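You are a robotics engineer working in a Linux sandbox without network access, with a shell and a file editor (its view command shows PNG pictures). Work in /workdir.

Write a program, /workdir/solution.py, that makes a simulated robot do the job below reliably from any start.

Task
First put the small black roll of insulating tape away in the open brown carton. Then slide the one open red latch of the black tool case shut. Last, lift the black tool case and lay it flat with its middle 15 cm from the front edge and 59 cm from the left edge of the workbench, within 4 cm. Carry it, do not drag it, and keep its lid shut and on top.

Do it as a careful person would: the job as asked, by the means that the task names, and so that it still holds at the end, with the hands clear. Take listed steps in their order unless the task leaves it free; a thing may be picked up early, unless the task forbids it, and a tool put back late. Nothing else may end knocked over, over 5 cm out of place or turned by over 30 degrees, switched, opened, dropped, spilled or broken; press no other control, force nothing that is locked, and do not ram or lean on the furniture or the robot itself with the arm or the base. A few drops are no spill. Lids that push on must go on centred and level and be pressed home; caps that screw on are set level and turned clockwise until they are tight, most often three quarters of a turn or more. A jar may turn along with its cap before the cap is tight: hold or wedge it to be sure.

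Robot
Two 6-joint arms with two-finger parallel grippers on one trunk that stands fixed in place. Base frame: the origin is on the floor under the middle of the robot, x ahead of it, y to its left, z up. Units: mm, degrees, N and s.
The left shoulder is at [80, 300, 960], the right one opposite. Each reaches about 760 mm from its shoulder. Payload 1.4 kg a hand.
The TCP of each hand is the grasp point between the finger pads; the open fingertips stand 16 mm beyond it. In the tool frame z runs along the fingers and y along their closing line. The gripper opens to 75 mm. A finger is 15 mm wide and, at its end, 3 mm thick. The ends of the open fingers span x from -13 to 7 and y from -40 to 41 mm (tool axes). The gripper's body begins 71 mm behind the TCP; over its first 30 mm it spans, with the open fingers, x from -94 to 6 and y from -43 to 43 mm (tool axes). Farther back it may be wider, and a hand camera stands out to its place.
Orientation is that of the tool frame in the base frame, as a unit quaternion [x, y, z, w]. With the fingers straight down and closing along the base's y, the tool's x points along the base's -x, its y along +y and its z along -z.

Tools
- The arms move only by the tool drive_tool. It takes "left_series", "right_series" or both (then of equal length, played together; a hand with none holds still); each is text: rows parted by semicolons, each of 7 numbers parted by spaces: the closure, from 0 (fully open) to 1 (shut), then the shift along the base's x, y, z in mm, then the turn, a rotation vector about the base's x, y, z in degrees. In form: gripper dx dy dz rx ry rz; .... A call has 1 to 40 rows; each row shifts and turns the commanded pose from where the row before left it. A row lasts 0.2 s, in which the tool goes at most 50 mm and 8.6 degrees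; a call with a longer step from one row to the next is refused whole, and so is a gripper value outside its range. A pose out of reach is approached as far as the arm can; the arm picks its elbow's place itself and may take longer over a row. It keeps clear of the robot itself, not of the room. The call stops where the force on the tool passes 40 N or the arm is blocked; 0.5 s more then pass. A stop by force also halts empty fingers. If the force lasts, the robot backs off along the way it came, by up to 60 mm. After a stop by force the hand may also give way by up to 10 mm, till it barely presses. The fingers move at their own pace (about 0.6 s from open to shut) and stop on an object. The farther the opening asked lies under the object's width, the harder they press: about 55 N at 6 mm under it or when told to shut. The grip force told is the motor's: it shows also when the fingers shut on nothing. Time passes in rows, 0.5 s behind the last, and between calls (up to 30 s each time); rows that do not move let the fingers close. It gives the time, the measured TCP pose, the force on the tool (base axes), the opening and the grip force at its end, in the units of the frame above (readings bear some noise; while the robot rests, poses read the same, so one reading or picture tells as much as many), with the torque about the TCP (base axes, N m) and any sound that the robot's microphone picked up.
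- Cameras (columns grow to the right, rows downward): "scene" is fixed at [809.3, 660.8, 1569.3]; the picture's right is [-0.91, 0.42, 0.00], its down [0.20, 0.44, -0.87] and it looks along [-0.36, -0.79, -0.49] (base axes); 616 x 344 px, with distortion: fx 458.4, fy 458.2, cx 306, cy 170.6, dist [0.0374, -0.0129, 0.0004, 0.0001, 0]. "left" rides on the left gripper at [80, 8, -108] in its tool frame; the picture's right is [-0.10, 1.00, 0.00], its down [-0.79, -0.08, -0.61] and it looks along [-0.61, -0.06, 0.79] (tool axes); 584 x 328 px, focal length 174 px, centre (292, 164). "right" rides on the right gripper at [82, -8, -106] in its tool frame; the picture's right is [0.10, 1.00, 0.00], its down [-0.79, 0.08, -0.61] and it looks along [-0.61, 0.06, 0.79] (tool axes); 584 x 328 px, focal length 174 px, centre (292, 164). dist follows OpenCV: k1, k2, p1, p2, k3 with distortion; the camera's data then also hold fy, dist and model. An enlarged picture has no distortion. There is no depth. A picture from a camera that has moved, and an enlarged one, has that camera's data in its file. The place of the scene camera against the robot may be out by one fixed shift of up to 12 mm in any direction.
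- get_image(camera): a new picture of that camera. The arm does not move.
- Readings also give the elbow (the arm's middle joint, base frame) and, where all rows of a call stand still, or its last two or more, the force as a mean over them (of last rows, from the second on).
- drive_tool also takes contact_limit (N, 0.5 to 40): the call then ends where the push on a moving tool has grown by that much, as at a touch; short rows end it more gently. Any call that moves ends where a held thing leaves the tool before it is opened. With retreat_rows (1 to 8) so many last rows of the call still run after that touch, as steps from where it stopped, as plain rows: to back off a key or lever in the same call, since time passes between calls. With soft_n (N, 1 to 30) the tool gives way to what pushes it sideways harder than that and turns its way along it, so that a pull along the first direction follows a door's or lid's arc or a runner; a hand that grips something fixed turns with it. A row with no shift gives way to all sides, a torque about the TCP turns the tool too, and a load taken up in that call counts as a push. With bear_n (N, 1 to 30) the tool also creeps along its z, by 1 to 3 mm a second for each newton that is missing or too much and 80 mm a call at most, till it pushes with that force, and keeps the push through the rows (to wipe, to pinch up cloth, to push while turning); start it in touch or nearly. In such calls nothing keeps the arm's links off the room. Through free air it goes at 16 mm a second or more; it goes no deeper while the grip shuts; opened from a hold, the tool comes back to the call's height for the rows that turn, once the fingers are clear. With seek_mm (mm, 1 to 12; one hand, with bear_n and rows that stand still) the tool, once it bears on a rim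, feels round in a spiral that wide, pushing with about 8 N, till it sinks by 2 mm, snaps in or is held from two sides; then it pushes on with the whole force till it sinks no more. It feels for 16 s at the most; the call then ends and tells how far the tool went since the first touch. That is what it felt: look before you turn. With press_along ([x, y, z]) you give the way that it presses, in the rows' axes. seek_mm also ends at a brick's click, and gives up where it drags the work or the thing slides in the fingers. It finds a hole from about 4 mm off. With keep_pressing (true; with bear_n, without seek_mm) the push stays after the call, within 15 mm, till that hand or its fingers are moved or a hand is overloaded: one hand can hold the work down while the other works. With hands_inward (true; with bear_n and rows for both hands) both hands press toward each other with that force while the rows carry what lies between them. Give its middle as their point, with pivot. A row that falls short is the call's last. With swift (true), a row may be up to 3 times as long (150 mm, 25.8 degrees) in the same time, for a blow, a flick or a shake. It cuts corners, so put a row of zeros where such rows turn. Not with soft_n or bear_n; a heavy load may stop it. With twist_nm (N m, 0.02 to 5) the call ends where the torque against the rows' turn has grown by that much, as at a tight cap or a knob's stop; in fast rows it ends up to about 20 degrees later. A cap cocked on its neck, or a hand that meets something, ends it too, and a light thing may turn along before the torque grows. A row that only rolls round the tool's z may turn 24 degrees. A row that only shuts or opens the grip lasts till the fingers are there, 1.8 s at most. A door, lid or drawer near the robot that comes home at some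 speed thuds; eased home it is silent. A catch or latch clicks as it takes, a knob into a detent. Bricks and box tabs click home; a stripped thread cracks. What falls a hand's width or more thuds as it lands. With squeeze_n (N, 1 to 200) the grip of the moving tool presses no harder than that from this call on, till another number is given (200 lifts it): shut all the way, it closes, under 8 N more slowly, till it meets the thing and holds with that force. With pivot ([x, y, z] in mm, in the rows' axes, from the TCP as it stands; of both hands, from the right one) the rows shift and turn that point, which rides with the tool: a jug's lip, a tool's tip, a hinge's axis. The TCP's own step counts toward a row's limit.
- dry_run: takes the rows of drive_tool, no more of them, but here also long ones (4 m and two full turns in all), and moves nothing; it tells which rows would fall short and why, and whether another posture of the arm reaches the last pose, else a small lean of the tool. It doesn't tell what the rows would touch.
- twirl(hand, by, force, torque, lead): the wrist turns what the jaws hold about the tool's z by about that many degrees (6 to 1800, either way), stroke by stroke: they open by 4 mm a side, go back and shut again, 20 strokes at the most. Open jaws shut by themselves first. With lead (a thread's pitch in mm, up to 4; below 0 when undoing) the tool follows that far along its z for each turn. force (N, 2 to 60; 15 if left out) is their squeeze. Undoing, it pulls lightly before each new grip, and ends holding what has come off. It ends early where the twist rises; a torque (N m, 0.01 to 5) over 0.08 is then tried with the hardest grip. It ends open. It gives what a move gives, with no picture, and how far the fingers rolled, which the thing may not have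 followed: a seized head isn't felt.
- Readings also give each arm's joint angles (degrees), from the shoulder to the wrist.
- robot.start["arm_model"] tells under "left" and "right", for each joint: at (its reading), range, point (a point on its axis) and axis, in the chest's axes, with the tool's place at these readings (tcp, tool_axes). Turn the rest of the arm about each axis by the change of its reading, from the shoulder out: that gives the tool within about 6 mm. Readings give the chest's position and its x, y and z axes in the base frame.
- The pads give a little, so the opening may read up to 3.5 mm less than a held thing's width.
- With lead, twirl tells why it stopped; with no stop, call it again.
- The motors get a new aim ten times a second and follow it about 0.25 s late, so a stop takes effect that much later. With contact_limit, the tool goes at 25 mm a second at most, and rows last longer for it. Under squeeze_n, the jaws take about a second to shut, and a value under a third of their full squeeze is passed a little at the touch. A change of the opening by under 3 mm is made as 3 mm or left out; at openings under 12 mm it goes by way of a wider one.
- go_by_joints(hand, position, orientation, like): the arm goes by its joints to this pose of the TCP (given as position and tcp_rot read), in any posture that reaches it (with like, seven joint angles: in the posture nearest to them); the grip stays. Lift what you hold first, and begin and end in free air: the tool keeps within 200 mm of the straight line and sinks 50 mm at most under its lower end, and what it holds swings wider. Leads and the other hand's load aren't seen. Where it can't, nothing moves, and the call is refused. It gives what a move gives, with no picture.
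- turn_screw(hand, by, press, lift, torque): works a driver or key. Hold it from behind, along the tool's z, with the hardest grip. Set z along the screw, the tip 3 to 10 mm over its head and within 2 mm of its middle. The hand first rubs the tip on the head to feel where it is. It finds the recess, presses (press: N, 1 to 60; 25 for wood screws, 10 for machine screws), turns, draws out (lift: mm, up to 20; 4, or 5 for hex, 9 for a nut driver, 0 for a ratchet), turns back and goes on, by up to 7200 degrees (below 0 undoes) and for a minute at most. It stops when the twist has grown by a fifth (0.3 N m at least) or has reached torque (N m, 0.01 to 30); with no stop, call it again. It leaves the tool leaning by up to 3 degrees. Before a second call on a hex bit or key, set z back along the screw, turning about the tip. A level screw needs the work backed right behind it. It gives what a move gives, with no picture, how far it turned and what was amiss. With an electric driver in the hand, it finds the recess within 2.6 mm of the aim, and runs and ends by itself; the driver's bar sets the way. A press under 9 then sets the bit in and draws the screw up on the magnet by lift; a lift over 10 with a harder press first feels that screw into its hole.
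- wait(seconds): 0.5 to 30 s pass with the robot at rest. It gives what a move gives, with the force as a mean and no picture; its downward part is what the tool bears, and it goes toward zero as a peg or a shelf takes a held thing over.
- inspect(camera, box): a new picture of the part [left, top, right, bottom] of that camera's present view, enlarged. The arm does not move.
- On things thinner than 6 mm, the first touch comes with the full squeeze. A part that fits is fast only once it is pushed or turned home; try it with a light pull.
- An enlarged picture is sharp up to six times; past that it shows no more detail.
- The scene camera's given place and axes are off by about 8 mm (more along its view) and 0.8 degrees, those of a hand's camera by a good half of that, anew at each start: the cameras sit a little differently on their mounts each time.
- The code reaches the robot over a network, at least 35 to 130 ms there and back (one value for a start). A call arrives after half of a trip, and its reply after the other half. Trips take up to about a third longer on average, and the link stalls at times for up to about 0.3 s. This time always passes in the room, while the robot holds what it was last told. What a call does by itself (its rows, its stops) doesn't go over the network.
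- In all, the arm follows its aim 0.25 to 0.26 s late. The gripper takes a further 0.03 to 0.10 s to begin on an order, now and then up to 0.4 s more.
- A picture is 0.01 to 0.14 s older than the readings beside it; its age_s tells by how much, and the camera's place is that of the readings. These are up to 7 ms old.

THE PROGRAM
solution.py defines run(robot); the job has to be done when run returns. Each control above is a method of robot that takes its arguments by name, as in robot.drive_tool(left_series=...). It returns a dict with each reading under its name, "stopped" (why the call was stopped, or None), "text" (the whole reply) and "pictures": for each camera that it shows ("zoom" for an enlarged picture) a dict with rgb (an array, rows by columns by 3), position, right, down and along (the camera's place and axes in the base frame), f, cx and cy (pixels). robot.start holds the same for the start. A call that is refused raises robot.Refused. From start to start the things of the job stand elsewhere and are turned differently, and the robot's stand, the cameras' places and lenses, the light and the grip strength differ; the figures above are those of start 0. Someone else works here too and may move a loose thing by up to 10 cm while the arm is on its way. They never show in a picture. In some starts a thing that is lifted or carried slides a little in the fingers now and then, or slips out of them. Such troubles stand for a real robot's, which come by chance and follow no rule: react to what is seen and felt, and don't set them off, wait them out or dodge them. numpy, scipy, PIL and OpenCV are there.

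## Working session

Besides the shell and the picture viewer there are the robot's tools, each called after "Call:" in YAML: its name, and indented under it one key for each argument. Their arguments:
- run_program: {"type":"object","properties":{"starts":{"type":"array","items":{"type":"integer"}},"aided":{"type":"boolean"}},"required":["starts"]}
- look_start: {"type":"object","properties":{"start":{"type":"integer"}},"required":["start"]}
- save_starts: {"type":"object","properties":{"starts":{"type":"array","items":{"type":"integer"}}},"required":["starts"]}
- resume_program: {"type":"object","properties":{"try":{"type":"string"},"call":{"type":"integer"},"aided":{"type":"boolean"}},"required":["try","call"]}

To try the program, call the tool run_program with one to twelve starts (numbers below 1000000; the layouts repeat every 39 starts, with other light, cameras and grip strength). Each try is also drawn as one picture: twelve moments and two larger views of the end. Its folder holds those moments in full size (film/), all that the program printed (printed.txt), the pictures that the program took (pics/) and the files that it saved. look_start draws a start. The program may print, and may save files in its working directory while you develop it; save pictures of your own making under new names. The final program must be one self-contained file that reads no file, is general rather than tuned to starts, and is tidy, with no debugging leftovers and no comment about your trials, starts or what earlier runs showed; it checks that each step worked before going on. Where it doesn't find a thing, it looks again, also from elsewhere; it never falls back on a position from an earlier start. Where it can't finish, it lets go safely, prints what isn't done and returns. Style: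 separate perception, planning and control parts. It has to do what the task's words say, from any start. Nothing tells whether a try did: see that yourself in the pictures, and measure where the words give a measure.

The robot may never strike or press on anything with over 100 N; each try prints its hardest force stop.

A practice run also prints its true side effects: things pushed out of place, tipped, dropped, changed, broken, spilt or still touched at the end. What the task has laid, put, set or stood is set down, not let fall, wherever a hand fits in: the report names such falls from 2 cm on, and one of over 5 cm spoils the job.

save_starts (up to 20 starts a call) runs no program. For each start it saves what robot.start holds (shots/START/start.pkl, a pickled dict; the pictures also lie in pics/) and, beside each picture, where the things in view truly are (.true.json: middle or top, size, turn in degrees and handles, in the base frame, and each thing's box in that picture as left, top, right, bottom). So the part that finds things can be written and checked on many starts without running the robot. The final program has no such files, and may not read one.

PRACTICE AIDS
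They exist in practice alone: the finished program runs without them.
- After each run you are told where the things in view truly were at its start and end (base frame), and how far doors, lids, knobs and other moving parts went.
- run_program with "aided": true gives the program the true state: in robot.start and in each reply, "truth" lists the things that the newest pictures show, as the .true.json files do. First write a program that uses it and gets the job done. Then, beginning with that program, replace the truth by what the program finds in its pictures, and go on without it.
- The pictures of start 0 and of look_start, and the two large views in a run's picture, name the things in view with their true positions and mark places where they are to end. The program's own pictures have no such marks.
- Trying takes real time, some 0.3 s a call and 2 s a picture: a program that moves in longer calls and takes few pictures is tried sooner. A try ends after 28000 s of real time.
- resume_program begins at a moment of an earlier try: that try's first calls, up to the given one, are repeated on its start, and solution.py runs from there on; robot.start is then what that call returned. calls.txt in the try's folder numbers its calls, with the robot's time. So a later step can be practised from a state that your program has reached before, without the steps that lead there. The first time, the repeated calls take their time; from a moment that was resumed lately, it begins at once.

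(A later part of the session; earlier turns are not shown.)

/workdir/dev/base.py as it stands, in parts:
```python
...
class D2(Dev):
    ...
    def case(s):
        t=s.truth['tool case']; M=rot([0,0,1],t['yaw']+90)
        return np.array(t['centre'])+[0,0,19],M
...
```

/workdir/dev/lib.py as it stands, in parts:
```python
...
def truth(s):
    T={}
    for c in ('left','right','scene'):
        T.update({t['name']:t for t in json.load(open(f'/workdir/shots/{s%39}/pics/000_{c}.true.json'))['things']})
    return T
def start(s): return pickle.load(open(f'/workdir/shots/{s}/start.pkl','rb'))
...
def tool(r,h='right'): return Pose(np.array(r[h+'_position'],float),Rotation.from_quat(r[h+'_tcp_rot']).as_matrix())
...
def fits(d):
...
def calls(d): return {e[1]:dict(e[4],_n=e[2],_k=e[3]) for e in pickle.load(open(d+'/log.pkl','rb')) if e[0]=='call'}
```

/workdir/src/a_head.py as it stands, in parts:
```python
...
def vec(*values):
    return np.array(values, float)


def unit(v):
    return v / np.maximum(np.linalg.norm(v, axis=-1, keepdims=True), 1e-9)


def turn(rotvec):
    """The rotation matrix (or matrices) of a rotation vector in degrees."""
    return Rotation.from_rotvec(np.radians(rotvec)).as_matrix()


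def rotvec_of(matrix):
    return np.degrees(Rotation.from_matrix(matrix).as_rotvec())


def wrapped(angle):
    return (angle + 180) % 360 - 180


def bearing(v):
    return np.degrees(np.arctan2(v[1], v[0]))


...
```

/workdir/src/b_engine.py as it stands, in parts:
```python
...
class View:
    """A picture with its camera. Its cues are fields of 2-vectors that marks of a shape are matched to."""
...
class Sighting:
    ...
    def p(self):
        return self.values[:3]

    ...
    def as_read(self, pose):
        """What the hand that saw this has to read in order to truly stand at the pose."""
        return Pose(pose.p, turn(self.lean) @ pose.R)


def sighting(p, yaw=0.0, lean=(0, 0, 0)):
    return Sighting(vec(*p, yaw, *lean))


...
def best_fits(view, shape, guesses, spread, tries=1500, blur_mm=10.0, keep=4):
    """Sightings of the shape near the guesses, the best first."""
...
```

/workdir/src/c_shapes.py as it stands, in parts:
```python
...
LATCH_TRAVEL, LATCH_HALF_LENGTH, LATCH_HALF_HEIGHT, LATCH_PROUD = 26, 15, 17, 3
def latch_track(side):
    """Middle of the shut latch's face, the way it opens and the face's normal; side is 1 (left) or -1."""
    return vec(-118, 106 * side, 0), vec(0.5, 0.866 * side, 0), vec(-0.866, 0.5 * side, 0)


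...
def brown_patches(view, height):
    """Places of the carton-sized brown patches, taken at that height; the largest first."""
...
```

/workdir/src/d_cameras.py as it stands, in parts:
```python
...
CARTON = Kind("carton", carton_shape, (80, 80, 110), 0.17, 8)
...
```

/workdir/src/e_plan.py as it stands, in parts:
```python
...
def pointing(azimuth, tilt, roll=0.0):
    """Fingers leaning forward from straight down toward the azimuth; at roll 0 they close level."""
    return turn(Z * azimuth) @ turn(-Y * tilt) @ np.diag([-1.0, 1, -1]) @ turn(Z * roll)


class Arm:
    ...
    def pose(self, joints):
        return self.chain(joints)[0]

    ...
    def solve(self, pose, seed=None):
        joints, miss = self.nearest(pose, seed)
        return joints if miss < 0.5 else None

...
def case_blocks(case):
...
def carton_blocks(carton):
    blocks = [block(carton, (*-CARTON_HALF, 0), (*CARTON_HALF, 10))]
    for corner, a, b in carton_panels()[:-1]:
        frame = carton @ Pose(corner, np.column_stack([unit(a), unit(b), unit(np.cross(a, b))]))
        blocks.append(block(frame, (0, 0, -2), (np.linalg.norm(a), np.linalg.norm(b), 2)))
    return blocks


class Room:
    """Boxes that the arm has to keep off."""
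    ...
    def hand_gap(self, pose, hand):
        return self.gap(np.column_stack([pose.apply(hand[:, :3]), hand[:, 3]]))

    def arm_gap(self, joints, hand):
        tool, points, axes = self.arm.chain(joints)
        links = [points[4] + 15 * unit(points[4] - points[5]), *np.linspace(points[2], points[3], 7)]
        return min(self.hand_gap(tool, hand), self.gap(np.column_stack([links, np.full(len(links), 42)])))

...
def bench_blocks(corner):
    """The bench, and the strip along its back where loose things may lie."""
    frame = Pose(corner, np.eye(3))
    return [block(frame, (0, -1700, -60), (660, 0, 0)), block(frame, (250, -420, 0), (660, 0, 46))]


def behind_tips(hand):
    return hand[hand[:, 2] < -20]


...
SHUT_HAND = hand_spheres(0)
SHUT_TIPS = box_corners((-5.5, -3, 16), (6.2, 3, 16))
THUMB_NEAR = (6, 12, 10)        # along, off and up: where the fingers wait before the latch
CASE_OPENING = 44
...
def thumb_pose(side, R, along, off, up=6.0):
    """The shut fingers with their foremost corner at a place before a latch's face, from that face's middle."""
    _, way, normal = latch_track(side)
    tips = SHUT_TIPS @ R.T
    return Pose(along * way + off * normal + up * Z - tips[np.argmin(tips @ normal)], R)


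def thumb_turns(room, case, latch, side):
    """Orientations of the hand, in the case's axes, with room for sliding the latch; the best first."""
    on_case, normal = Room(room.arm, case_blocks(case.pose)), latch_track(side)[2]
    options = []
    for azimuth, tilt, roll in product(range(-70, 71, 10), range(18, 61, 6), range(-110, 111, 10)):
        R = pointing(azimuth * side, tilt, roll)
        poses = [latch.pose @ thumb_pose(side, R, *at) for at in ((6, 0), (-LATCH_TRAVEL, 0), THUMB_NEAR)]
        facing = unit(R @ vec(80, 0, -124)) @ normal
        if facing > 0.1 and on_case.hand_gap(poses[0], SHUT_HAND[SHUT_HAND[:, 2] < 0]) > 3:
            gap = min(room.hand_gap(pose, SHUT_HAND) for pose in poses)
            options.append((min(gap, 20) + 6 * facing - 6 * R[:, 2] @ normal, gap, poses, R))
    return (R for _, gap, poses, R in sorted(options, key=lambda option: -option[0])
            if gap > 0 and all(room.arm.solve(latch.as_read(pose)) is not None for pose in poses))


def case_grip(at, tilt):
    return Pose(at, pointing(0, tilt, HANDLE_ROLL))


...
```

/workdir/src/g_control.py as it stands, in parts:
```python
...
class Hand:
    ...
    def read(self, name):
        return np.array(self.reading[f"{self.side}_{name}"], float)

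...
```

```bash
cd /workdir; cat > dev/t31.py <<'E'
exec(open('/workdir/dev/lib.py').read())
class Cam:
    def __init__(s,p): s.p=p
    def view(s): return View(s.p)
for s in range(40):
    st=start(s); T=truth(s); c=vec(*T['tool case']['centre']); corner=vec(c[0]-313,c[1]+585,900)
    v=View(st['pictures']['scene'])
    places=[p for p in brown_patches(v,950) if -60<p[0]-corner[0]<660 and p[1]<corner[1]+60]
    g=[sighting((*p[:2],900),y) for p in places[:3] for y in range(0,360,20)]
    fs=best_fits(v,CARTON.shape,g,(20,20,3,8,.3,.3,.3),200,8) if g else []
    t=vec(*T['small carton']['centre'])
    print(s,np.int_(v.camera.p).tolist(),'carton',np.int_(t[:2]).tolist(),'n',len(places),[('%.2f'%f.match,int(np.linalg.norm((f.p-t)[:2])),int(wrapped(f.yaw-T['small carton']['yaw']))) for f in fs[:2]], 'R',np.int_(st['right_position']).tolist())
E
python3 dev/t31.py
```

```text
0 [809, 660, 1569] carton [441, 16] n 1 [('0.41', 12, 0), ('0.41', 12, 0)] R [305, -298, 884]
1 [504, 484, 1837] carton [483, -3] n 1 [('0.51', 13, 0), ('0.51', 13, 0)] R [236, -462, 1034]
2 [561, 560, 1768] carton [470, -119] n 1 [('0.44', 12, 0), ('0.44', 12, 0)] R [237, -464, 1034]
3 [641, 679, 2108] carton [509, 30] n 1 [('0.44', 24, 0), ('0.44', 24, 0)] R [306, -300, 884]
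4 [761, 474, 1809] carton [412, -157] n 1 [('0.47', 3, 0), ('0.46', 3, 0)] R [237, -464, 1034]
5 [75, -546, 1852] carton [441, -30] n 1 [('0.43', 6, 0), ('0.42', 6, 0)] R [235, -460, 1033]
6 [434, 493, 1833] carton [466, 30] n 1 [('0.41', 18, 0), ('0.41', 18, 0)] R [306, -300, 884]
7 [344, 442, 1896] carton [366, -192] n 1 [('0.46', 17, 0), ('0.46', 17, 0)] R [236, -462, 1034]
8 [610, 455, 1834] carton [520, 48] n 1 [('0.43', 20, 0), ('0.43', 20, 0)] R [303, -300, 884]
9 [-34, -408, 1857] carton [430, -42] n 1 [('0.47', 9, 0), ('0.46', 9, 0)] R [236, -464, 1034]
10 [-138, -898, 1872] carton [512, -15] n 1 [('0.34', 7, 0), ('0.34', 7, 0)] R [303, -300, 884]
11 [227, 661, 2089] carton [499, 78] n 3 [('0.48', 13, 0), ('0.48', 13, 0)] R [306, -300, 884]
12 [25, -650, 1763] carton [447, -114] n 1 [('0.28', 13, 0), ('0.28', 13, 0)] R [306, -300, 884]
13 [-16, -755, 2066] carton [460, 50] n 1 [('0.40', 7, -1), ('0.40', 7, -1)] R [306, -302, 884]
14 [555, 606, 1702] carton [519, -78] n 1 [('0.53', 27, 0), ('0.53', 27, 0)] R [307, -300, 884]
15 [72, -642, 1728] carton [435, 53] n 1 [('0.46', 5, -1), ('0.46', 5, -1)] R [303, -300, 884]
16 [303, 775, 2040] carton [439, -25] n 1 [('0.46', 8, 0), ('0.45', 8, 0)] R [236, -463, 1034]
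17 [726, 485, 1811] carton [458, -82] n 1 [('0.48', 13, 0), ('0.48', 13, 0)] R [238, -460, 1034]
18 [-64, -634, 2110] carton [461, 23] n 1 [('0.44', 13, 1), ('0.44', 13, 1)] R [305, -302, 884]
19 [149, -610, 1773] carton [471, -106] n 2 [('0.35', 29, -2), ('0.35', 29, -2)] R [305, -300, 884]
20 [846, 1282, 2007] carton [476, -126] n 1 [('0.50', 38, 0), ('0.50', 38, 0)] R [307, -299, 884]
21 [257, 949, 1820] carton [447, -116] n 1 [('0.49', 4, 0), ('0.49', 4, 0)] R [306, -299, 884]
22 [686, 478, 1812] carton [505, -116] n 1 [('0.44', 5, -1), ('0.44', 5, -1)] R [308, -297, 885]
23 [77, -630, 1755] carton [474, -69] n 1 [('0.44', 9, -1), ('0.43', 9, -1)] R [303, -300, 884]
24 [877, 365, 1827] carton [454, 60] n 2 [('0.43', 15, 0), ('0.43', 15, 0)] R [307, -300, 884]
25 [28, -805, 2074] carton [483, -44] n 1 [('0.43', 17, 0), ('0.43', 17, 0)] R [309, -298, 885]
26 [59, -473, 1805] carton [477, 57] n 1 [('0.43', 9, -1), ('0.43', 9, -1)] R [304, -299, 884]
27 [646, 610, 1697] carton [444, -12] n 1 [('0.47', 38, 0), ('0.46', 38, 0)] R [236, -463, 1034]
28 [881, 569, 1680] carton [476, -100] n 2 [('0.43', 15, 0), ('0.42', 15, 0)] R [305, -299, 883]
29 [164, -848, 2090] carton [449, -27] n 2 [('0.44', 15, -1), ('0.44', 15, 0)] R [306, -300, 884]
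30 [695, 656, 1635] carton [435, -19] n 2 [('0.50', 16, 0), ('0.50', 16, 0)] R [307, -299, 884]
31 [33, -661, 1624] carton [509, -9] n 1 [('0.38', 20, 0), ('0.37', 20, 0)] R [304, -300, 884]
32 [625, 528, 1804] carton [394, -148] n 1 [('0.39', 11, 0), ('0.39', 11, 0)] R [303, -299, 884]
33 [186, -511, 1860] carton [475, -68] n 2 [('0.46', 39, -1), ('0.46', 39, -1)] R [306, -302, 884]
34 [424, 596, 1733] carton [435, -149] n 1 [('0.47', 11, 0), ('0.47', 11, 0)] R [305, -300, 884]
35 [559, 705, 1596] carton [420, -92] n 1 [('0.47', 32, 0), ('0.47', 31, 0)] R [303, -300, 884]
36 [298, 679, 1543] carton [512, -78] n 1 [('0.52', 6, -1), ('0.52', 6, -1)] R [305, -300, 884]
37 [168, -568, 1871] carton [432, -164] n 2 [('0.21', 17, 0), ('0.21', 16, 2)] R [306, -299, 884]
38 [35, -807, 2048] carton [474, 68] n 1 [('0.41', 24, 0), ('0.40', 24, 0)] R [302, -302, 884]
39 [469, 726, 1550] carton [441, 16] n 1 [('0.35', 10, 0), ('0.35', 11, 0)] R [305, -298, 884]
```

```bash
cd /workdir; python3 - <<'E'
exec(open('/workdir/dev/lib.py').read())
C=calls('/workdir/runs/030_start37')
rows=C[127]['_k']['right_series'].split(';')
print(len(rows)); 
open('solution.py','w').write('''
import numpy as np, cv2
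ROWS=%r
def run(robot):
    def snap(i):
        r=robot.get_image(camera='right'); cv2.imwrite('r%%d.png'%%i,np.asarray(r['pictures']['right']['rgb'])[...,::-1])
        T={t['name']:t for t in r['truth']}
        print(i,{k:(T[k]['centre'],T[k].get('yaw')) for k in ('left case latch','tool case') if k in T})
    snap(0)
    for i,(a,b) in enumerate(((0,5),(5,9),(9,13),(13,18))):
        r=robot.drive_tool(right_series=';'.join(ROWS[a:b])); print(r['right_position'],r['right_ft_force'])
        snap(i+1)
'''%rows)
E
grep -n "" runs/030_start37/calls.txt | sed -n '124,130p' | cut -c1-160
```

```text
18
124:124 238.9 s drive_tool
125:125 239.7 s drive_tool
126:126 240.5 s drive_tool
127:127 244.7 s drive_tool
128:128 245.7 s drive_tool
129:129 246.9 s drive_tool
130:130 249.6 s drive_tool
```

Call:
resume_program:
  try: "030_start37"
  call: 126
  aided: true

```text
start 37: the program ran to its end; ended at 247 s after 9 calls; force stops 0; side effects: case lid is still touched; picture: runs/031_start37/film.png
truly, at the start (base frame, mm): insulating tape roll middle [670.0, -420.0, 984.0], turned -90.0 degrees; small carton middle [432.0, -164.0, 934.0], turned 175.0 degrees; left case latch middle [561.0, -258.0, 938.0], slid to 26.0 (shut 0.0, open 26.0); tool case middle [663.0, -385.0, 919.0], turned -90.0 degrees; workbench top top [680.0, -660.0, 900.0], turned -90.0 degrees; back carton flap middle [426.0, -228.0, 1001.0], turned to -0.0 degrees (shut -100.0, open 104.0); brass spacer middle [434.0, -164.0, 914.0], turned -165.0 degrees; side carton flap middle [385.0, -160.0, 986.0], turned to 0.0 degrees (shut -130.0, open 80.0); brass spacer middle [413.0, -142.0, 914.0], turned -145.0 degrees; brass spacer middle [459.0, -146.0, 914.0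], turned 175.0 degrees; cable scrap middle [622.0, 471.0, 904.0], turned -50.0 degrees; right case latch middle [548.0, -489.0, 938.0], slid to 0.0 (shut 0.0, open 26.0); cable scrap middle [683.0, 490.0, 904.0], turned -90.0 degrees; tool case lid middle [665.0, -385.0, 962.0], turned to -0.0 degrees (shut 0.0, open 175.0); wired control panel middle [696.0, -83.0, 922.0], turned -90.0 degrees; flux pen middle [641.0, -601.0, 910.0], turned 138.0 degrees
truly, at the end (base frame, mm): small carton middle [432.0, -164.0, 934.0], turned 175.0 degrees; left case latch middle [562.0, -260.0, 938.0], slid to 26.0 (shut 0.0, open 26.0); tool case middle [664.0, -386.0, 919.0], turned -90.0 degrees; workbench top top [680.0, -660.0, 900.0], turned -90.0 degrees; back carton flap middle [427.0, -226.0, 1002.0], turned to 4.2 degrees (shut -100.0, open 104.0); tool case lid middle [666.0, -386.0, 962.0], turned to -0.0 degrees (shut 0.0, open 175.0); side carton flap middle [385.0, -160.0, 986.0], turned to 0.0 degrees (shut -130.0, open 80.0); wired control panel middle [696.0, -83.0, 922.0], turned -90.0 degrees; right case latch middle [549.0, -491.0, 938.0], slid to 0.0 (shut 0.0, open 26.0); flux pen middle [641.0, -601.0, 910.0], turned 138.0 degrees; terminal block middle [900.0, -279.0, 907.0], turned -72.0 degrees; lamp lower arm middle [830.0, -117.0, 1137.0], turned to -0.0 degrees (shut -3.0, open 45.0); flux pen cap middle [636.0, -633.0, 910.0], turned 99.0 degrees; cable scrap middle [622.0, 471.0, 904.0], turned -50.0 degrees; lamp swivel middle [828.0, 49.0, 1002.0], turned to -0.0 degrees (shut -100.0, open 5.0); drill battery middle [788.0, -597.0, 922.0], turned -123.0 degrees
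truly, parts that move: left case latch slides from 0 (shut) to 26 (open) mm: 26 at the start, 26 to 26 on the way, 26 at the end; back carton flap turns from -100 (shut) to 104 (open) degrees: -0 at the start, -0 to 4.2 on the way, 4.2 at the end; side carton flap turns from -130 (shut) to 80 (open) degrees: 0 at the start, 0 to 0 on the way, 0 at the end; right case latch slides from 0 (shut) to 26 (open) mm: 0 at the start, 0 to 0 on the way, 0 at the end; tool case lid turns from 0 (shut) to 175 (open) degrees: -0 at the start, -0 to -0 on the way, -0 at the end; lamp upper arm turns from -30 (shut) to 50 (open) degrees: -0 at the start, -0 to -0 on the way, -0 at the end; lamp lower arm turns from -3 (shut) to 45 (open) degrees: -0 at the start, -0 to -0 on the way, -0 at the end; lamp swivel turns from -100 (shut) to 5 (open) degrees: -0 at the start, -0 to -0 on the way, -0 at the end
0 {'left case latch': ([561.0, -258.0, 938.0], None), 'tool case': ([663.0, -385.0, 919.0], -90.0)}
[547.1, -252.1, 961.9] [-11.4, 2.2, 1.2]
1 {'left case latch': ([562.0, -258.0, 938.0], None), 'tool case': ([663.0, -385.0, 919.0], -90.0)}
[547.3, -253.0, 962.2] [-4.2, 3.8, 2.8]
2 {'left case latch': ([562.0, -258.0, 938.0], None), 'tool case': ([663.0, -385.0, 919.0], -90.0)}
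[547.3, -254.4, 961.9] [2.5, 7.6, 6.5]
3 {'left case latch': ([562.0, -258.0, 938.0], None), 'tool case': ([663.0, -385.0, 919.0], -90.0)}
[544.8, -260.8, 962.1] [8.0, 8.7, 7.5]
4 {'left case latch': ([562.0, -260.0, 938.0], None), 'tool case': ([664.0, -386.0, 919.0], -90.0)}
```

```bash
cd /workdir; python3 - <<'E'
import cv2,numpy as np
ims=[cv2.resize(cv2.convertScaleAbs(cv2.imread(f'runs/031_start37/r{i}.png')[20:220,150:450],alpha=1.8),None,fx=2,fy=2,interpolation=cv2.INTER_CUBIC) for i in (0,2,3,4)]
cv2.imwrite('pics/a.png',np.vstack([np.hstack(ims[:2]),np.hstack(ims[2:])]))
E
```

```text
(no output)
```

View /workdir/pics/a.png

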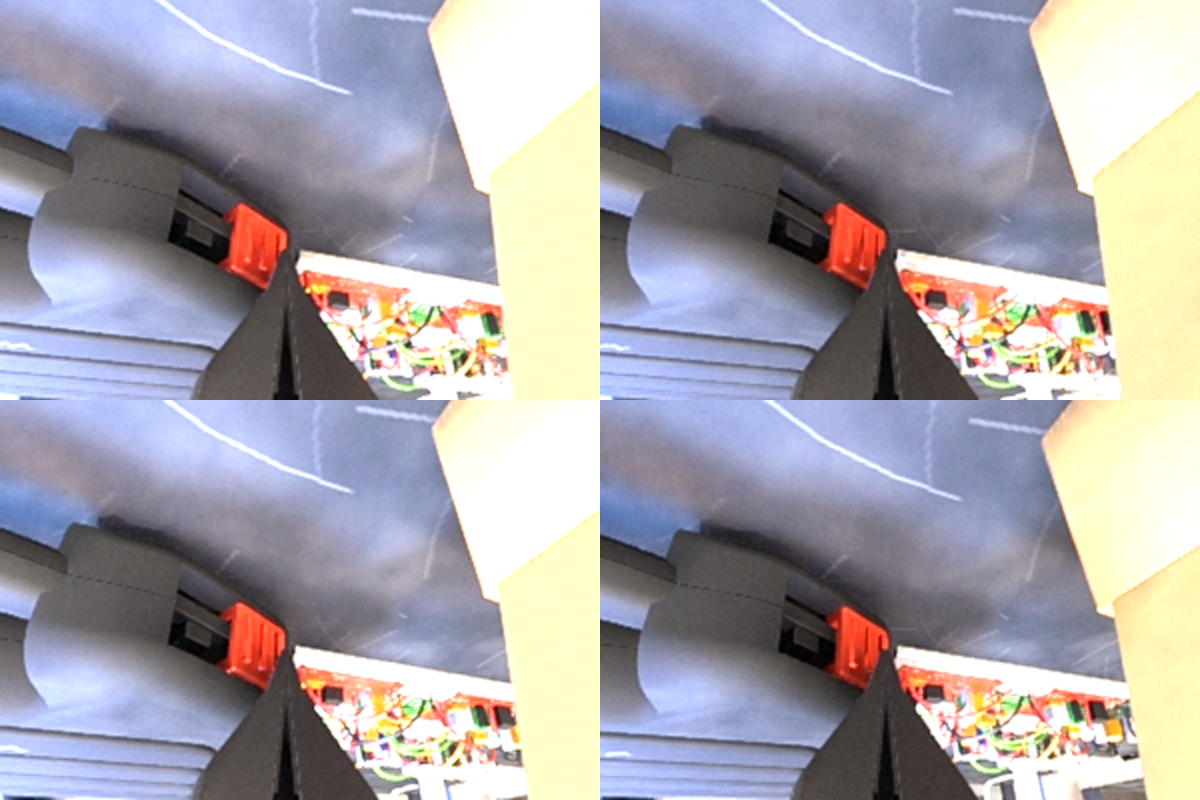

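```bash
cd /workdir; cat > dev/t32.py <<'E'
exec(open('/workdir/dev/lib.py').read())
for d in sys.argv[1:]:
    C=calls(d); F=fits(d); L=[f for f in F if f['kind'].name=='latch']
    for i,c in C.items():
        if 'right_series' not in c['_k']: continue
        rows=np.array([r.split() for r in c['_k']['right_series'].split(';')],float); s=rows[:,1:].sum(0)
        if rows[0,0]==1 and len(rows)>8 and -100<s[1]<-30 and abs(s[0])<30 and tool(c).p[2]<980 and c['right_gripper_width']<2:
            l=[f for f in L if f['call']<i][-1]; n=[f for f in F if f['call']>i and f['kind'].name=='tool case']; nl=[f for f in L if f['call']>i]
            p=[f for f in F if f['call']<i and f['kind'].name=='tool case'][-1]
            def sl(cs,la): return (turn(-Z*(cs['yaw']+90))@(vec(*la['centre'])-cs['centre'])-latch_track(1)[0])@latch_track(1)[1]
            m,way,nr=(l['found'].pose.R@x for x in latch_track(1))
            out=[]
            for T in (tool(C[i-1]),tool(c)):
                R=turn(-l['found'].lean)@T.R; tips=SHUT_TIPS@R.T; tip=T.p+tips[np.argmin(tips@nr)]-l['found'].p
                out.append([int(round(x)) for x in (tip@way,tip@nr,tip[2])])
            R=turn(-l['found'].lean)@tool(C[i-1]).R; az=bearing(R[:,2]); tl=np.degrees(np.arccos(-R[2,2])); ro=rotvec_of(pointing(az,tl).T@R)[2]
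            f=vec(*c['right_ft_force'])
            print(d[-11:],i,'az%.0f t%.0f r%.0f'%(az,tl,ro),'tip',out,'F w%.0f n%.0f z%.0f'%(f@way,f@nr,f[2]),'aim',np.int_([s[:3]@way,s[:3]@nr]),'slide %.0f->%.0f'%(sl(p['truth'],l['truth']),sl(n[0]['truth'],nl[0]['truth']) if nl and n else -9),'case',(vec(*n[0]['truth']['centre'])-p['truth']['centre'])[:2] if n else '',c.get('heard'))
E
python3 dev/t32.py $(ls -d runs/0{19,2,3}*_start* | while read d; do [ -f $d/log.pkl ] && echo $d; done) 2>&1 | tail -40
```

```text
020_start39 28 az-40 t60 r-40 tip [[8, -1, 6], [-35, -6, -6]] F w5 n3 z-1 aim [-55 -14] slide 26->-0 case [0. 0.] click
020_start45 25 az-20 t60 r50 tip [[7, 0, 6], [-24, -7, 3]] F w5 n4 z2 aim [-58 -23] slide 26->-0 case [0. 0.] click
023_start39 82 az-41 t60 r-40 tip [[5, -1, 4], [-34, -6, -1]] F w8 n0 z-1 aim [-55 -13] slide 26->-0 case [ 1. -1.] click
030_start20 95 az2 t60 r50 tip [[6, 0, 5], [-30, -3, 3]] F w5 n-1 z0 aim [-59 -24] slide 26->-1 case [ 1. -2.] click
030_start37 127 az10 t24 r0 tip [[6, 1, 9], [-2, -3, 9]] F w10 n2 z5 aim [-54 -28] slide 26->25 case [ 1. -1.] None
030_start37 141 az30 t60 r50 tip [[6, 1, 6], [-15, -3, 11]] F w8 n2 z0 aim [-51 -34] slide 25->26 case [-2. -2.] None
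030_start37 160 az11 t24 r0 tip [[6, 1, 9], [2, -3, 10]] F w12 n3 z6 aim [-54 -39] slide 26->26 case [1. 0.] None
030_start37 175 az31 t54 r40 tip [[7, 1, 6], [-25, -12, 10]] F w5 n4 z1 aim [-58 -44] slide 26->26 case [  9. -10.] None
030_start37 191 az15 t60 r50 tip [[7, -1, 7], [-28, -14, 9]] F w5 n2 z0 aim [-58 -38] slide 26->25 case [2. 0.] None
030_start37 208 az17 t60 r50 tip [[6, -1, 5], [-28, -13, 8]] F w6 n1 z-0 aim [-61 -38] slide 25->24 case [2. 0.] None
030_start37 222 az18 t60 r60 tip [[5, 0, 4], [-28, -8, 6]] F w5 n5 z2 aim [-61 -37] slide 24->-9 case  click
030_start41 71 az-21 t54 r0 tip [[6, 0, 4], [-29, -8, 5]] F w6 n1 z0 aim [-55 -18] slide 26->-0 case [ 0. -1.] click
/030_start8 76 az-40 t60 r-50 tip [[8, -1, 7], [-34, -6, -1]] F w10 n-0 z0 aim [-56 -14] slide 26->-0 case [ 1. -1.] click
```

```bash
cd /workdir; cat dev/t24.py; python3 - <<'E'
import re
p='src/e_plan.py'; s=open(p).read()
a=s.index('def thumb_turns'); b=s.index('def case_grip')
s=s[:a]+'''def thumb_turns(room, case, latch, side):
    """Orientations of the hand, in the case's axes, with which only the fingertips meet the latch; the best first."""
    on_case, normal = Room(room.arm, case_blocks(case.pose)), latch_track(side)[2]
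    options = []
    for azimuth, tilt, roll in product(range(-70, 71, 8), range(30, 71, 5), range(-110, 111, 10)):
        R = pointing(azimuth * side, tilt, roll)
        facing = unit(R @ vec(80, 0, -124)) @ normal
        leaning = (FINGER_EDGES @ R.T @ normal).min()
        if facing > 0.1 and leaning > 0.1:
            poses = [latch.pose @ thumb_pose(side, R, *at) for at in ((6, 0), (-LATCH_TRAVEL, 0), THUMB_NEAR)]
            gap = min(room.hand_gap(pose, SHUT_HAND) for pose in poses)
            if gap > 0 and on_case.hand_gap(poses[1], behind_tips(SHUT_HAND)) > 5:
                options.append((min(gap, 22) + 6 * facing + 25 * min(leaning, 0.4), poses, R))
    return (R for _, poses, R in sorted(options, key=lambda option: -option[0])
            if all(room.arm.solve(latch.as_read(pose)) is not None for pose in poses))


'''+s[b:]
s=s.replace("THUMB_NEAR = (6","FINGER_EDGES = unit(np.array([(0, 0, -1), (-44, 0, -46)]))      # their directions from the tip back\nTHUMB_NEAR = (6")
open(p,'w').write(s)
E
cat > dev/t24.py <<'E'
exec(open('/workdir/dev/lib.py').read())
for s in range(39):
    T=truth(s); arm=Arm(start(s),'right'); c=vec(*T['tool case']['centre']); corner=vec(c[0]-313,c[1]+585,900)
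    ct=sighting((*T['small carton']['centre'][:2],900),T['small carton']['yaw']); case=sighting(c+19*Z)
    room=Room(arm,bench_blocks(corner)+carton_blocks(ct.pose)); m,way,n=latch_track(1); latch=sighting(case.p+m+26*way)
    t=time.time(); R=next(thumb_turns(room,case,latch,1),None)
    if R is None: print(s,'NONE'); continue
    az=bearing(R[:,2]); tl=np.degrees(np.arccos(-R[2,2])); ro=rotvec_of(pointing(az,tl).T@R)[2]
    P=latch.pose@thumb_pose(1,R,6,0); j=arm.solve(P)
    print(s,int(c[0]),'az%.0f t%.0f r%.0f'%(az,tl,ro),'lean %.2f'%(FINGER_EDGES@R.T@n).min(),'face %.2f'%(unit(R@vec(80,0,-124))@n),'gap %.0f'%min(room.hand_gap(latch.pose@thumb_pose(1,R,*at),SHUT_HAND) for at in ((6,0),(-26,0),THUMB_NEAR)),'arm %.0f'%room.arm_gap(j,SHUT_HAND),np.int_(j),'%.1fs'%(time.time()-t))
E
python3 dev/t24.py
```

```text
exec(open('lib.py').read())
arm=Arm(start(0),'right'); O=[]
mid,w,n=latch_track(1)
names={pointing(a,t,r).round(3).tobytes():(a,t,r) for a in range(-70,71,10) for t in range(18,61,6) for r in range(-110,111,10)}
for s in (0,7,19,20,21,34,37):
    T=truth(s); k=T['small carton']; carton=Pose(vec(*k['centre'][:2],900),turn(Z*k['yaw'])); c=vec(*T['tool case']['centre'])+19*Z
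    B=carton_blocks(carton)+bench_blocks(vec(c[0]-313,c[1]+585,900)); room=Room(arm,B)
    latch=sighting(c+mid+26*w); t=time.time(); Rs=list(islice(thumb_turns(room,sighting(c),latch,1),1))
    g=min(room.hand_gap(latch.pose@thumb_pose(1,Rs[0],*at),SHUT_HAND) for at in ((6,0),(-26,0),THUMB_NEAR)) if Rs else 0
    O.append(f'{s}:{names[Rs[0].round(3).tobytes()] if Rs else None}g{g:.0f} f{unit(Rs[0] @ vec(80, 0, -124))@n:.1f}'.replace(', ',','))
print(' | '.join(O),time.time()-t)
for R in islice(thumb_turns(room,sighting(c),latch,1),25):
    print(names[R.round(3).tobytes()],[round(room.hand_gap(latch.pose@thumb_pose(1,R,*at),SHUT_HAND)) for at in ((6,0),(-26,0),THUMB_NEAR)],end=' ')
0 663 az-14 t70 r70 lean 0.40 face 0.96 gap 28 arm 28 [  9  13 133 -35 111  78] 2.1s
1 613 az-14 t70 r70 lean 0.40 face 0.96 gap 23 arm 23 [ 20   6 141 -34 121  83] 1.5s
2 613 az-14 t60 r100 lean 0.47 face 0.80 gap 24 arm 25 [ 10   1 140 -20 110 112] 1.4s
3 663 az-46 t70 r-70 lean 0.40 face 0.96 gap 32 arm 29 [ 25  36  91  11 152 -24] 1.5s
4 613 az10 t55 r-30 lean 0.41 face 0.56 gap 24 arm 31 [  0   1 126  -3  81 -36] 1.4s
5 613 az-14 t70 r70 lean 0.40 face 0.96 gap 28 arm 28 [ 10   4 145 -37 113  78] 1.5s
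6 713 az-22 t60 r-40 lean 0.42 face 0.88 gap 30 arm 30 [ 22  33  87   7 127 -13] 1.4s
7 613 az2 t55 r-30 lean 0.39 face 0.67 gap 25 arm 31 [  2   2 126  -3  90 -29] 1.8s
8 663 az-14 t70 r70 lean 0.40 face 0.96 gap 28 arm 28 [ 17  15 130 -32 119  81] 1.5s
9 613 az-38 t65 r-60 lean 0.42 face 0.93 gap 30 arm 31 [ 26  21 110   6 144 -18] 1.5s
10 663 az-14 t70 r70 lean 0.40 face 0.96 gap 28 arm 28 [  9  13 133 -35 111  78] 1.5s
11 713 az-46 t70 r-70 lean 0.40 face 0.96 gap 32 arm 32 [ 28  52  61  28 154 -19] 1.5s
12 663 az-30 t60 r-50 lean 0.40 face 0.90 gap 24 arm 30 [ 14  21 107   0 127 -23] 1.5s
13 713 az-46 t70 r-70 lean 0.40 face 0.96 gap 31 arm 32 [ 27  52  61  28 154 -20] 1.4s
14 663 az-14 t55 r-40 lean 0.40 face 0.79 gap 22 arm 26 [ 15  17 107   3 114 -21] 1.3s
15 663 az-46 t70 r-70 lean 0.40 face 0.96 gap 32 arm 32 [ 30  42  78  26 156 -14] 1.5s
16 613 az-14 t70 r70 lean 0.40 face 0.96 gap 28 arm 28 [ 10   4 145 -37 113  78] 1.4s
17 613 az-14 t70 r70 lean 0.40 face 0.96 gap 28 arm 28 [  0   3 146 -39 103  75] 1.4s
18 713 az-46 t70 r-70 lean 0.40 face 0.96 gap 30 arm 26 [ 27  52  61  28 154 -19] 1.5s
19 663 az26 t55 r-10 lean 0.21 face 0.48 gap 24 arm 24 [  7  15 109   1  75 -20] 1.3s
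20 663 az18 t55 r-30 lean 0.42 face 0.44 gap 24 arm 29 [  5  13 111   0  79 -37] 1.4s
21 713 az-38 t35 r-100 lean 0.41 face 0.48 gap 21 arm 32 [ 17  57  34  66 118 -49] 1.4s
22 663 az2 t55 r-30 lean 0.39 face 0.67 gap 24 arm 33 [ 10  13 113  -1  96 -25] 1.4s
23 663 az-14 t60 r-40 lean 0.47 face 0.80 gap 23 arm 27 [ 16  16 113  -6 116 -23] 1.4s
24 663 az-14 t70 r70 lean 0.40 face 0.96 gap 28 arm 28 [ 17  15 130 -32 119  81] 2.0s
25 663 az-14 t60 r-40 lean 0.47 face 0.80 gap 30 arm 30 [ 16  16 113  -6 116 -23] 2.1s
26 663 az-46 t70 r-70 lean 0.40 face 0.96 gap 23 arm 32 [ 30  42  78  26 156 -14] 1.7s
27 613 az-46 t70 r-70 lean 0.40 face 0.96 gap 32 arm 32 [ 21  23 113  -2 150 -29] 2.2s
28 713 az10 t50 r-40 lean 0.45 face 0.47 gap 27 arm 30 [ 14  27  89  13  93 -37] 2.0s
29 713 az-6 t55 r-40 lean 0.44 face 0.70 gap 22 arm 28 [ 18  28  93   6 109 -25] 2.1s
30 663 az-46 t70 r-70 lean 0.40 face 0.96 gap 25 arm 14 [ 25  36  91  11 152 -24] 2.2s
31 663 az2 t55 r-30 lean 0.39 face 0.67 gap 27 arm 29 [ 17  16 109   0 102 -21] 2.1s
32 663 az-38 t45 r-90 lean 0.41 face 0.66 gap 24 arm 30 [ 20  34  79  39 127 -40] 2.1s
33 713 az2 t55 r-30 lean 0.39 face 0.67 gap 25 arm 32 [ 15  25  96   3 101 -22] 2.1s
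34 663 az2 t50 r-40 lean 0.42 face 0.59 gap 22 arm 29 [ 10  15 107   7  96 -34] 1.4s
35 663 az2 t55 r-30 lean 0.39 face 0.67 gap 25 arm 31 [ 10  13 113  -1  96 -25] 1.6s
36 663 az-6 t70 r80 lean 0.31 face 0.97 gap 22 arm 22 [  4  13 135 -39 100  83] 1.7s
37 663 az-62 t45 r-110 lean 0.23 face 0.66 gap 7 arm 7 [ 22  58  35  79 134 -28] 1.6s
38 713 az-46 t70 r-70 lean 0.40 face 0.96 gap 32 arm 32 [ 28  52  61  28 154 -19] 2.0s
```

```bash
cd /workdir; cat > dev/t33.py <<'E'
exec(open('/workdir/dev/lib.py').read())
s=37
T=truth(s); arm=Arm(start(s),'right'); c=vec(*T['tool case']['centre']); corner=vec(c[0]-313,c[1]+585,900)
ct=sighting((*T['small carton']['centre'][:2],900),T['small carton']['yaw']); case=sighting(c+19*Z)
room=Room(arm,bench_blocks(corner)+carton_blocks(ct.pose)); m,way,n=latch_track(1); latch=sighting(case.p+m+26*way)
on=Room(arm,case_blocks(case.pose)); O=[]
for az,tl,ro in product(range(-70,71,4),range(20,71,4),range(-120,121,5)):
    R=pointing(az,tl,ro); f=unit(R@vec(80,0,-124))@n; le=(FINGER_EDGES@R.T@n).min()
    if le<0.05 or f<-0.2: continue
    P=[latch.pose@thumb_pose(1,R,*at) for at in ((6,0),(-26,0),THUMB_NEAR)]
    g=[room.hand_gap(p,SHUT_HAND) for p in P]
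    if min(g)>5:
        cg=on.hand_gap(P[1],behind_tips(SHUT_HAND))
        if cg>3: O.append((min(g),az,tl,ro,f,le,cg,g,P))
O.sort(key=lambda o:-o[0]); k=0
for o in O:
    j=arm.solve(o[-1][0])
    if j is None: continue
    print('g%.0f az%d t%d r%d f%.2f l%.2f cg%.0f'%o[:7],np.int_(o[7]),np.int_(j),'arm%.0f'%room.arm_gap(j,SHUT_HAND)); k+=1
    if k>28: break
E
python3 dev/t33.py
```

```text
g16 az50 t20 r-10 f0.04 l0.05 cg7 [27 26 16] [  5  50  35  79  76 -53] arm27
g16 az54 t32 r-10 f0.00 l0.06 cg4 [26 27 15] [  1  37  60  61  65 -57] arm27
g15 az50 t20 r-15 f-0.00 l0.06 cg7 [26 22 14] [  5  48  39  77  76 -57] arm26
g14 az46 t20 r-15 f0.05 l0.08 cg8 [24 23 14] [  5  48  40  76  77 -53] arm25
g14 az50 t20 r-30 f-0.14 l0.06 cg8 [24 15 13] [  6  43  49  72  76 -72] arm25
g13 az50 t20 r-20 f-0.05 l0.06 cg8 [25 19 13] [  5  46  42  75  76 -62] arm25
g13 az50 t20 r-25 f-0.10 l0.06 cg8 [25 17 13] [  5  45  45  74  76 -67] arm25
g13 az50 t24 r-10 f0.05 l0.06 cg7 [24 24 13] [  4  44  46  71  73 -53] arm25
g13 az50 t32 r-15 f0.02 l0.09 cg6 [22 22 12] [  2  35  64  57  66 -58] arm23
g13 az54 t36 r-10 f0.00 l0.06 cg4 [23 25 12] [  0  34  66  55  61 -57] arm24
g13 az50 t24 r-25 f-0.09 l0.07 cg7 [23 16 12] [  4  40  54  67  73 -67] arm24
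g13 az46 t20 r-20 f0.01 l0.08 cg8 [23 19 12] [  5  46  43  74  77 -58] arm23
g13 az50 t36 r-10 f0.07 l0.10 cg5 [22 25 12] [  0  33  69  52  63 -53] arm23
g13 az54 t32 r-15 f-0.05 l0.06 cg5 [22 21 12] [  1  36  62  60  65 -62] arm23
g13 az50 t28 r-20 f-0.04 l0.08 cg6 [22 19 12] [  3  37  59  62  70 -63] arm23
g12 az42 t20 r-20 f0.06 l0.11 cg8 [22 20 12] [  6  45  44  73  78 -54] arm22
g12 az50 t24 r-15 f0.00 l0.07 cg7 [24 21 12] [  4  43  49  69  73 -58] arm24
g12 az46 t20 r-35 f-0.13 l0.08 cg9 [22 12 11] [  6  41  52  70  77 -72] arm22
g12 az50 t24 r-20 f-0.04 l0.07 cg7 [24 19 11] [  4  41  52  68  73 -62] arm24
g12 az46 t32 r-10 f0.13 l0.07 cg5 [20 24 11] [  1  33  68  53  68 -50] arm21
g12 az50 t32 r-10 f0.06 l0.08 cg5 [23 24 11] [  1  36  62  58  66 -53] arm24
g12 az46 t20 r-25 f-0.04 l0.08 cg8 [22 17 11] [  6  44  46  72  77 -63] arm23
g11 az50 t28 r-15 f0.01 l0.08 cg6 [23 21 11] [  3  38  57  63  69 -58] arm24
g11 az34 t20 r-25 f0.12 l0.11 cg10 [18 19 11] [  6  44  47  70  81 -50] arm19
g11 az50 t28 r-10 f0.06 l0.07 cg6 [23 23 11] [  2  40  55  64  69 -53] arm23
g11 az46 t20 r-30 f-0.09 l0.08 cg8 [23 15 11] [  6  43  49  71  77 -67] arm23
g11 az14 t20 r-45 f0.20 l0.19 cg13 [14 11 11] [  9  41  54  64  88 -49] arm14
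g11 az46 t28 r-10 f0.12 l0.05 cg5 [21 24 10] [  2  37  61  60  71 -50] arm22
g11 az42 t20 r-25 f0.01 l0.11 cg9 [20 17 10] [  6  44  47  71  78 -58] arm21
```

```bash
cd /workdir; python3 - <<'E'
p='src/e_plan.py'; s=open(p).read()
s=s.replace("product(range(-70, 71, 8), range(30, 71, 5), range(-110, 111, 10))","product(range(-42, 51, 7), range(20, 61, 5), range(-95, 96, 10))")
s=s.replace("6 * facing + 25 * min(leaning, 0.4), poses, R)","6 * facing + 25 * min(leaning, 0.4) - abs(azimuth) / 20, poses, R)")
open(p,'w').write(s)
E
python3 dev/t24.py | cut -c1-90 | awk '{printf "%s | ", $0; if (NR%2==0) print ""}'
```

```text
0 663 az-21 t60 r-35 lean 0.40 face 0.89 gap 25 arm 25 [ 18  19 108  -1 123 -12] 1.2s | 1 613 az-21 t60 r-35 lean 0.40 face 0.89 gap 25 arm 25 [ 27  14 114   2 130  -5] 1.2s | 
2 613 az-7 t60 r-35 lean 0.47 face 0.75 gap 24 arm 25 [ 16   4 128 -10 109 -22] 1.2s | 3 663 az-21 t60 r-35 lean 0.40 face 0.89 gap 25 arm 25 [ 18  19 109  -1 123 -12] 1.2s | 
4 613 az7 t50 r-35 lean 0.39 face 0.55 gap 22 arm 30 [  1   3 121   5  85 -38] 1.1s | 5 613 az-21 t60 r-35 lean 0.40 face 0.89 gap 25 arm 25 [ 20   9 120  -2 125 -11] 1.2s | 
6 713 az-21 t60 r-35 lean 0.40 face 0.89 gap 25 arm 25 [ 22  32  88   7 126  -9] 1.2s | 7 613 az7 t55 r-35 lean 0.45 face 0.57 gap 26 arm 33 [  1   1 127  -4  85 -38] 1.2s | 
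8 663 az-21 t60 r-35 lean 0.40 face 0.89 gap 25 arm 25 [ 24  23 102   3 128  -7] 1.2s | 9 613 az-21 t60 r-35 lean 0.40 face 0.89 gap 25 arm 25 [ 20   9 120  -2 125 -11] 1.2s | 
10 663 az-21 t60 r-35 lean 0.40 face 0.89 gap 25 arm 25 [ 18  19 108  -1 123 -12] 1.2s | 11 713 az-21 t60 r-35 lean 0.40 face 0.89 gap 25 arm 25 [ 22  32  88   7 126  -9] 1.2s | 
12 663 az-21 t60 r-35 lean 0.40 face 0.89 gap 25 arm 25 [ 10  16 113  -5 117 -17] 1.2s | 13 713 az-21 t60 r-35 lean 0.40 face 0.89 gap 25 arm 25 [ 22  32  88   6 126  -9] 1.2s | 
14 663 az-7 t60 r-35 lean 0.47 face 0.75 gap 25 arm 25 [ 14  14 116  -9 108 -24] 1.2s | 15 663 az-21 t60 r-35 lean 0.40 face 0.89 gap 25 arm 25 [ 24  23 102   3 128  -7] 1.1s | 
16 613 az-21 t60 r-35 lean 0.40 face 0.89 gap 25 arm 25 [ 20   9 120  -2 125 -11] 0.8s | 17 613 az-21 t60 r-35 lean 0.40 face 0.89 gap 25 arm 25 [ 12   6 125  -7 118 -16] 0.9s | 
18 713 az-21 t60 r-35 lean 0.40 face 0.89 gap 25 arm 25 [ 22  32  88   7 126  -9] 1.0s | 19 663 az28 t55 r-15 lean 0.26 face 0.40 gap 22 arm 26 [  7  15 109   1  73 -27] 1.1s | 
20 663 az14 t55 r-25 lean 0.37 face 0.54 gap 24 arm 30 [  5  13 113  -1  83 -29] 1.2s | 21 713 az0 t30 r-65 lean 0.41 face 0.29 gap 24 arm 36 [ 11  42  56  51  95 -55] 0.9s | 
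22 663 az7 t55 r-35 lean 0.45 face 0.57 gap 23 arm 33 [  8  13 114  -2  91 -33] 0.8s | 23 663 az-14 t60 r-35 lean 0.44 face 0.83 gap 25 arm 25 [ 16  16 113  -6 115 -18] 0.9s | 
24 663 az-21 t60 r-35 lean 0.40 face 0.89 gap 25 arm 25 [ 24  23 102   3 128  -7] 1.2s | 25 663 az-21 t60 r-35 lean 0.40 face 0.89 gap 22 arm 25 [ 18  19 108  -1 123 -12] 1.2s | 
26 663 az-21 t60 r-35 lean 0.40 face 0.89 gap 25 arm 25 [ 24  23 102   3 128  -7] 1.3s | 27 613 az-21 t60 r-35 lean 0.40 face 0.89 gap 25 arm 25 [ 12   6 125  -7 118 -16] 1.1s | 
28 713 az7 t50 r-35 lean 0.39 face 0.55 gap 23 arm 30 [ 14  27  90  12  95 -30] 1.3s | 29 713 az-7 t55 r-35 lean 0.40 face 0.75 gap 24 arm 29 [ 18  28  92   6 110 -19] 0.9s | 
30 663 az-21 t60 r-35 lean 0.40 face 0.89 gap 25 arm 25 [ 18  19 108  -1 123 -12] 1.1s | 31 663 az0 t60 r-35 lean 0.50 face 0.67 gap 23 arm 25 [ 18  15 115  -9 106 -25] 1.1s | 
32 663 az-7 t45 r-55 lean 0.43 face 0.58 gap 22 arm 29 [ 13  19  99  17 104 -39] 1.2s | 33 713 az0 t55 r-35 lean 0.43 face 0.66 gap 24 arm 31 [ 16  26  95   3 103 -25] 1.2s | 
34 663 az0 t45 r-45 lean 0.39 face 0.56 gap 27 arm 32 [ 11  18 101  16  97 -36] 1.1s | 35 663 az0 t55 r-25 lean 0.35 face 0.73 gap 27 arm 31 [ 10  14 112   0  98 -19] 0.8s | 
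36 663 az7 t55 r-25 lean 0.36 face 0.64 gap 22 arm 28 [  7  13 113  -1  90 -24] 0.8s | 37 663 az14 t20 r-45 lean 0.19 face 0.20 gap 11 arm 14 [  9  41  54  64  88 -49] 0.9s | 
38 713 az-21 t60 r-35 lean 0.40 face 0.89 gap 25 arm 25 [ 22  32  88   6 126  -9] 1.2s | 
```

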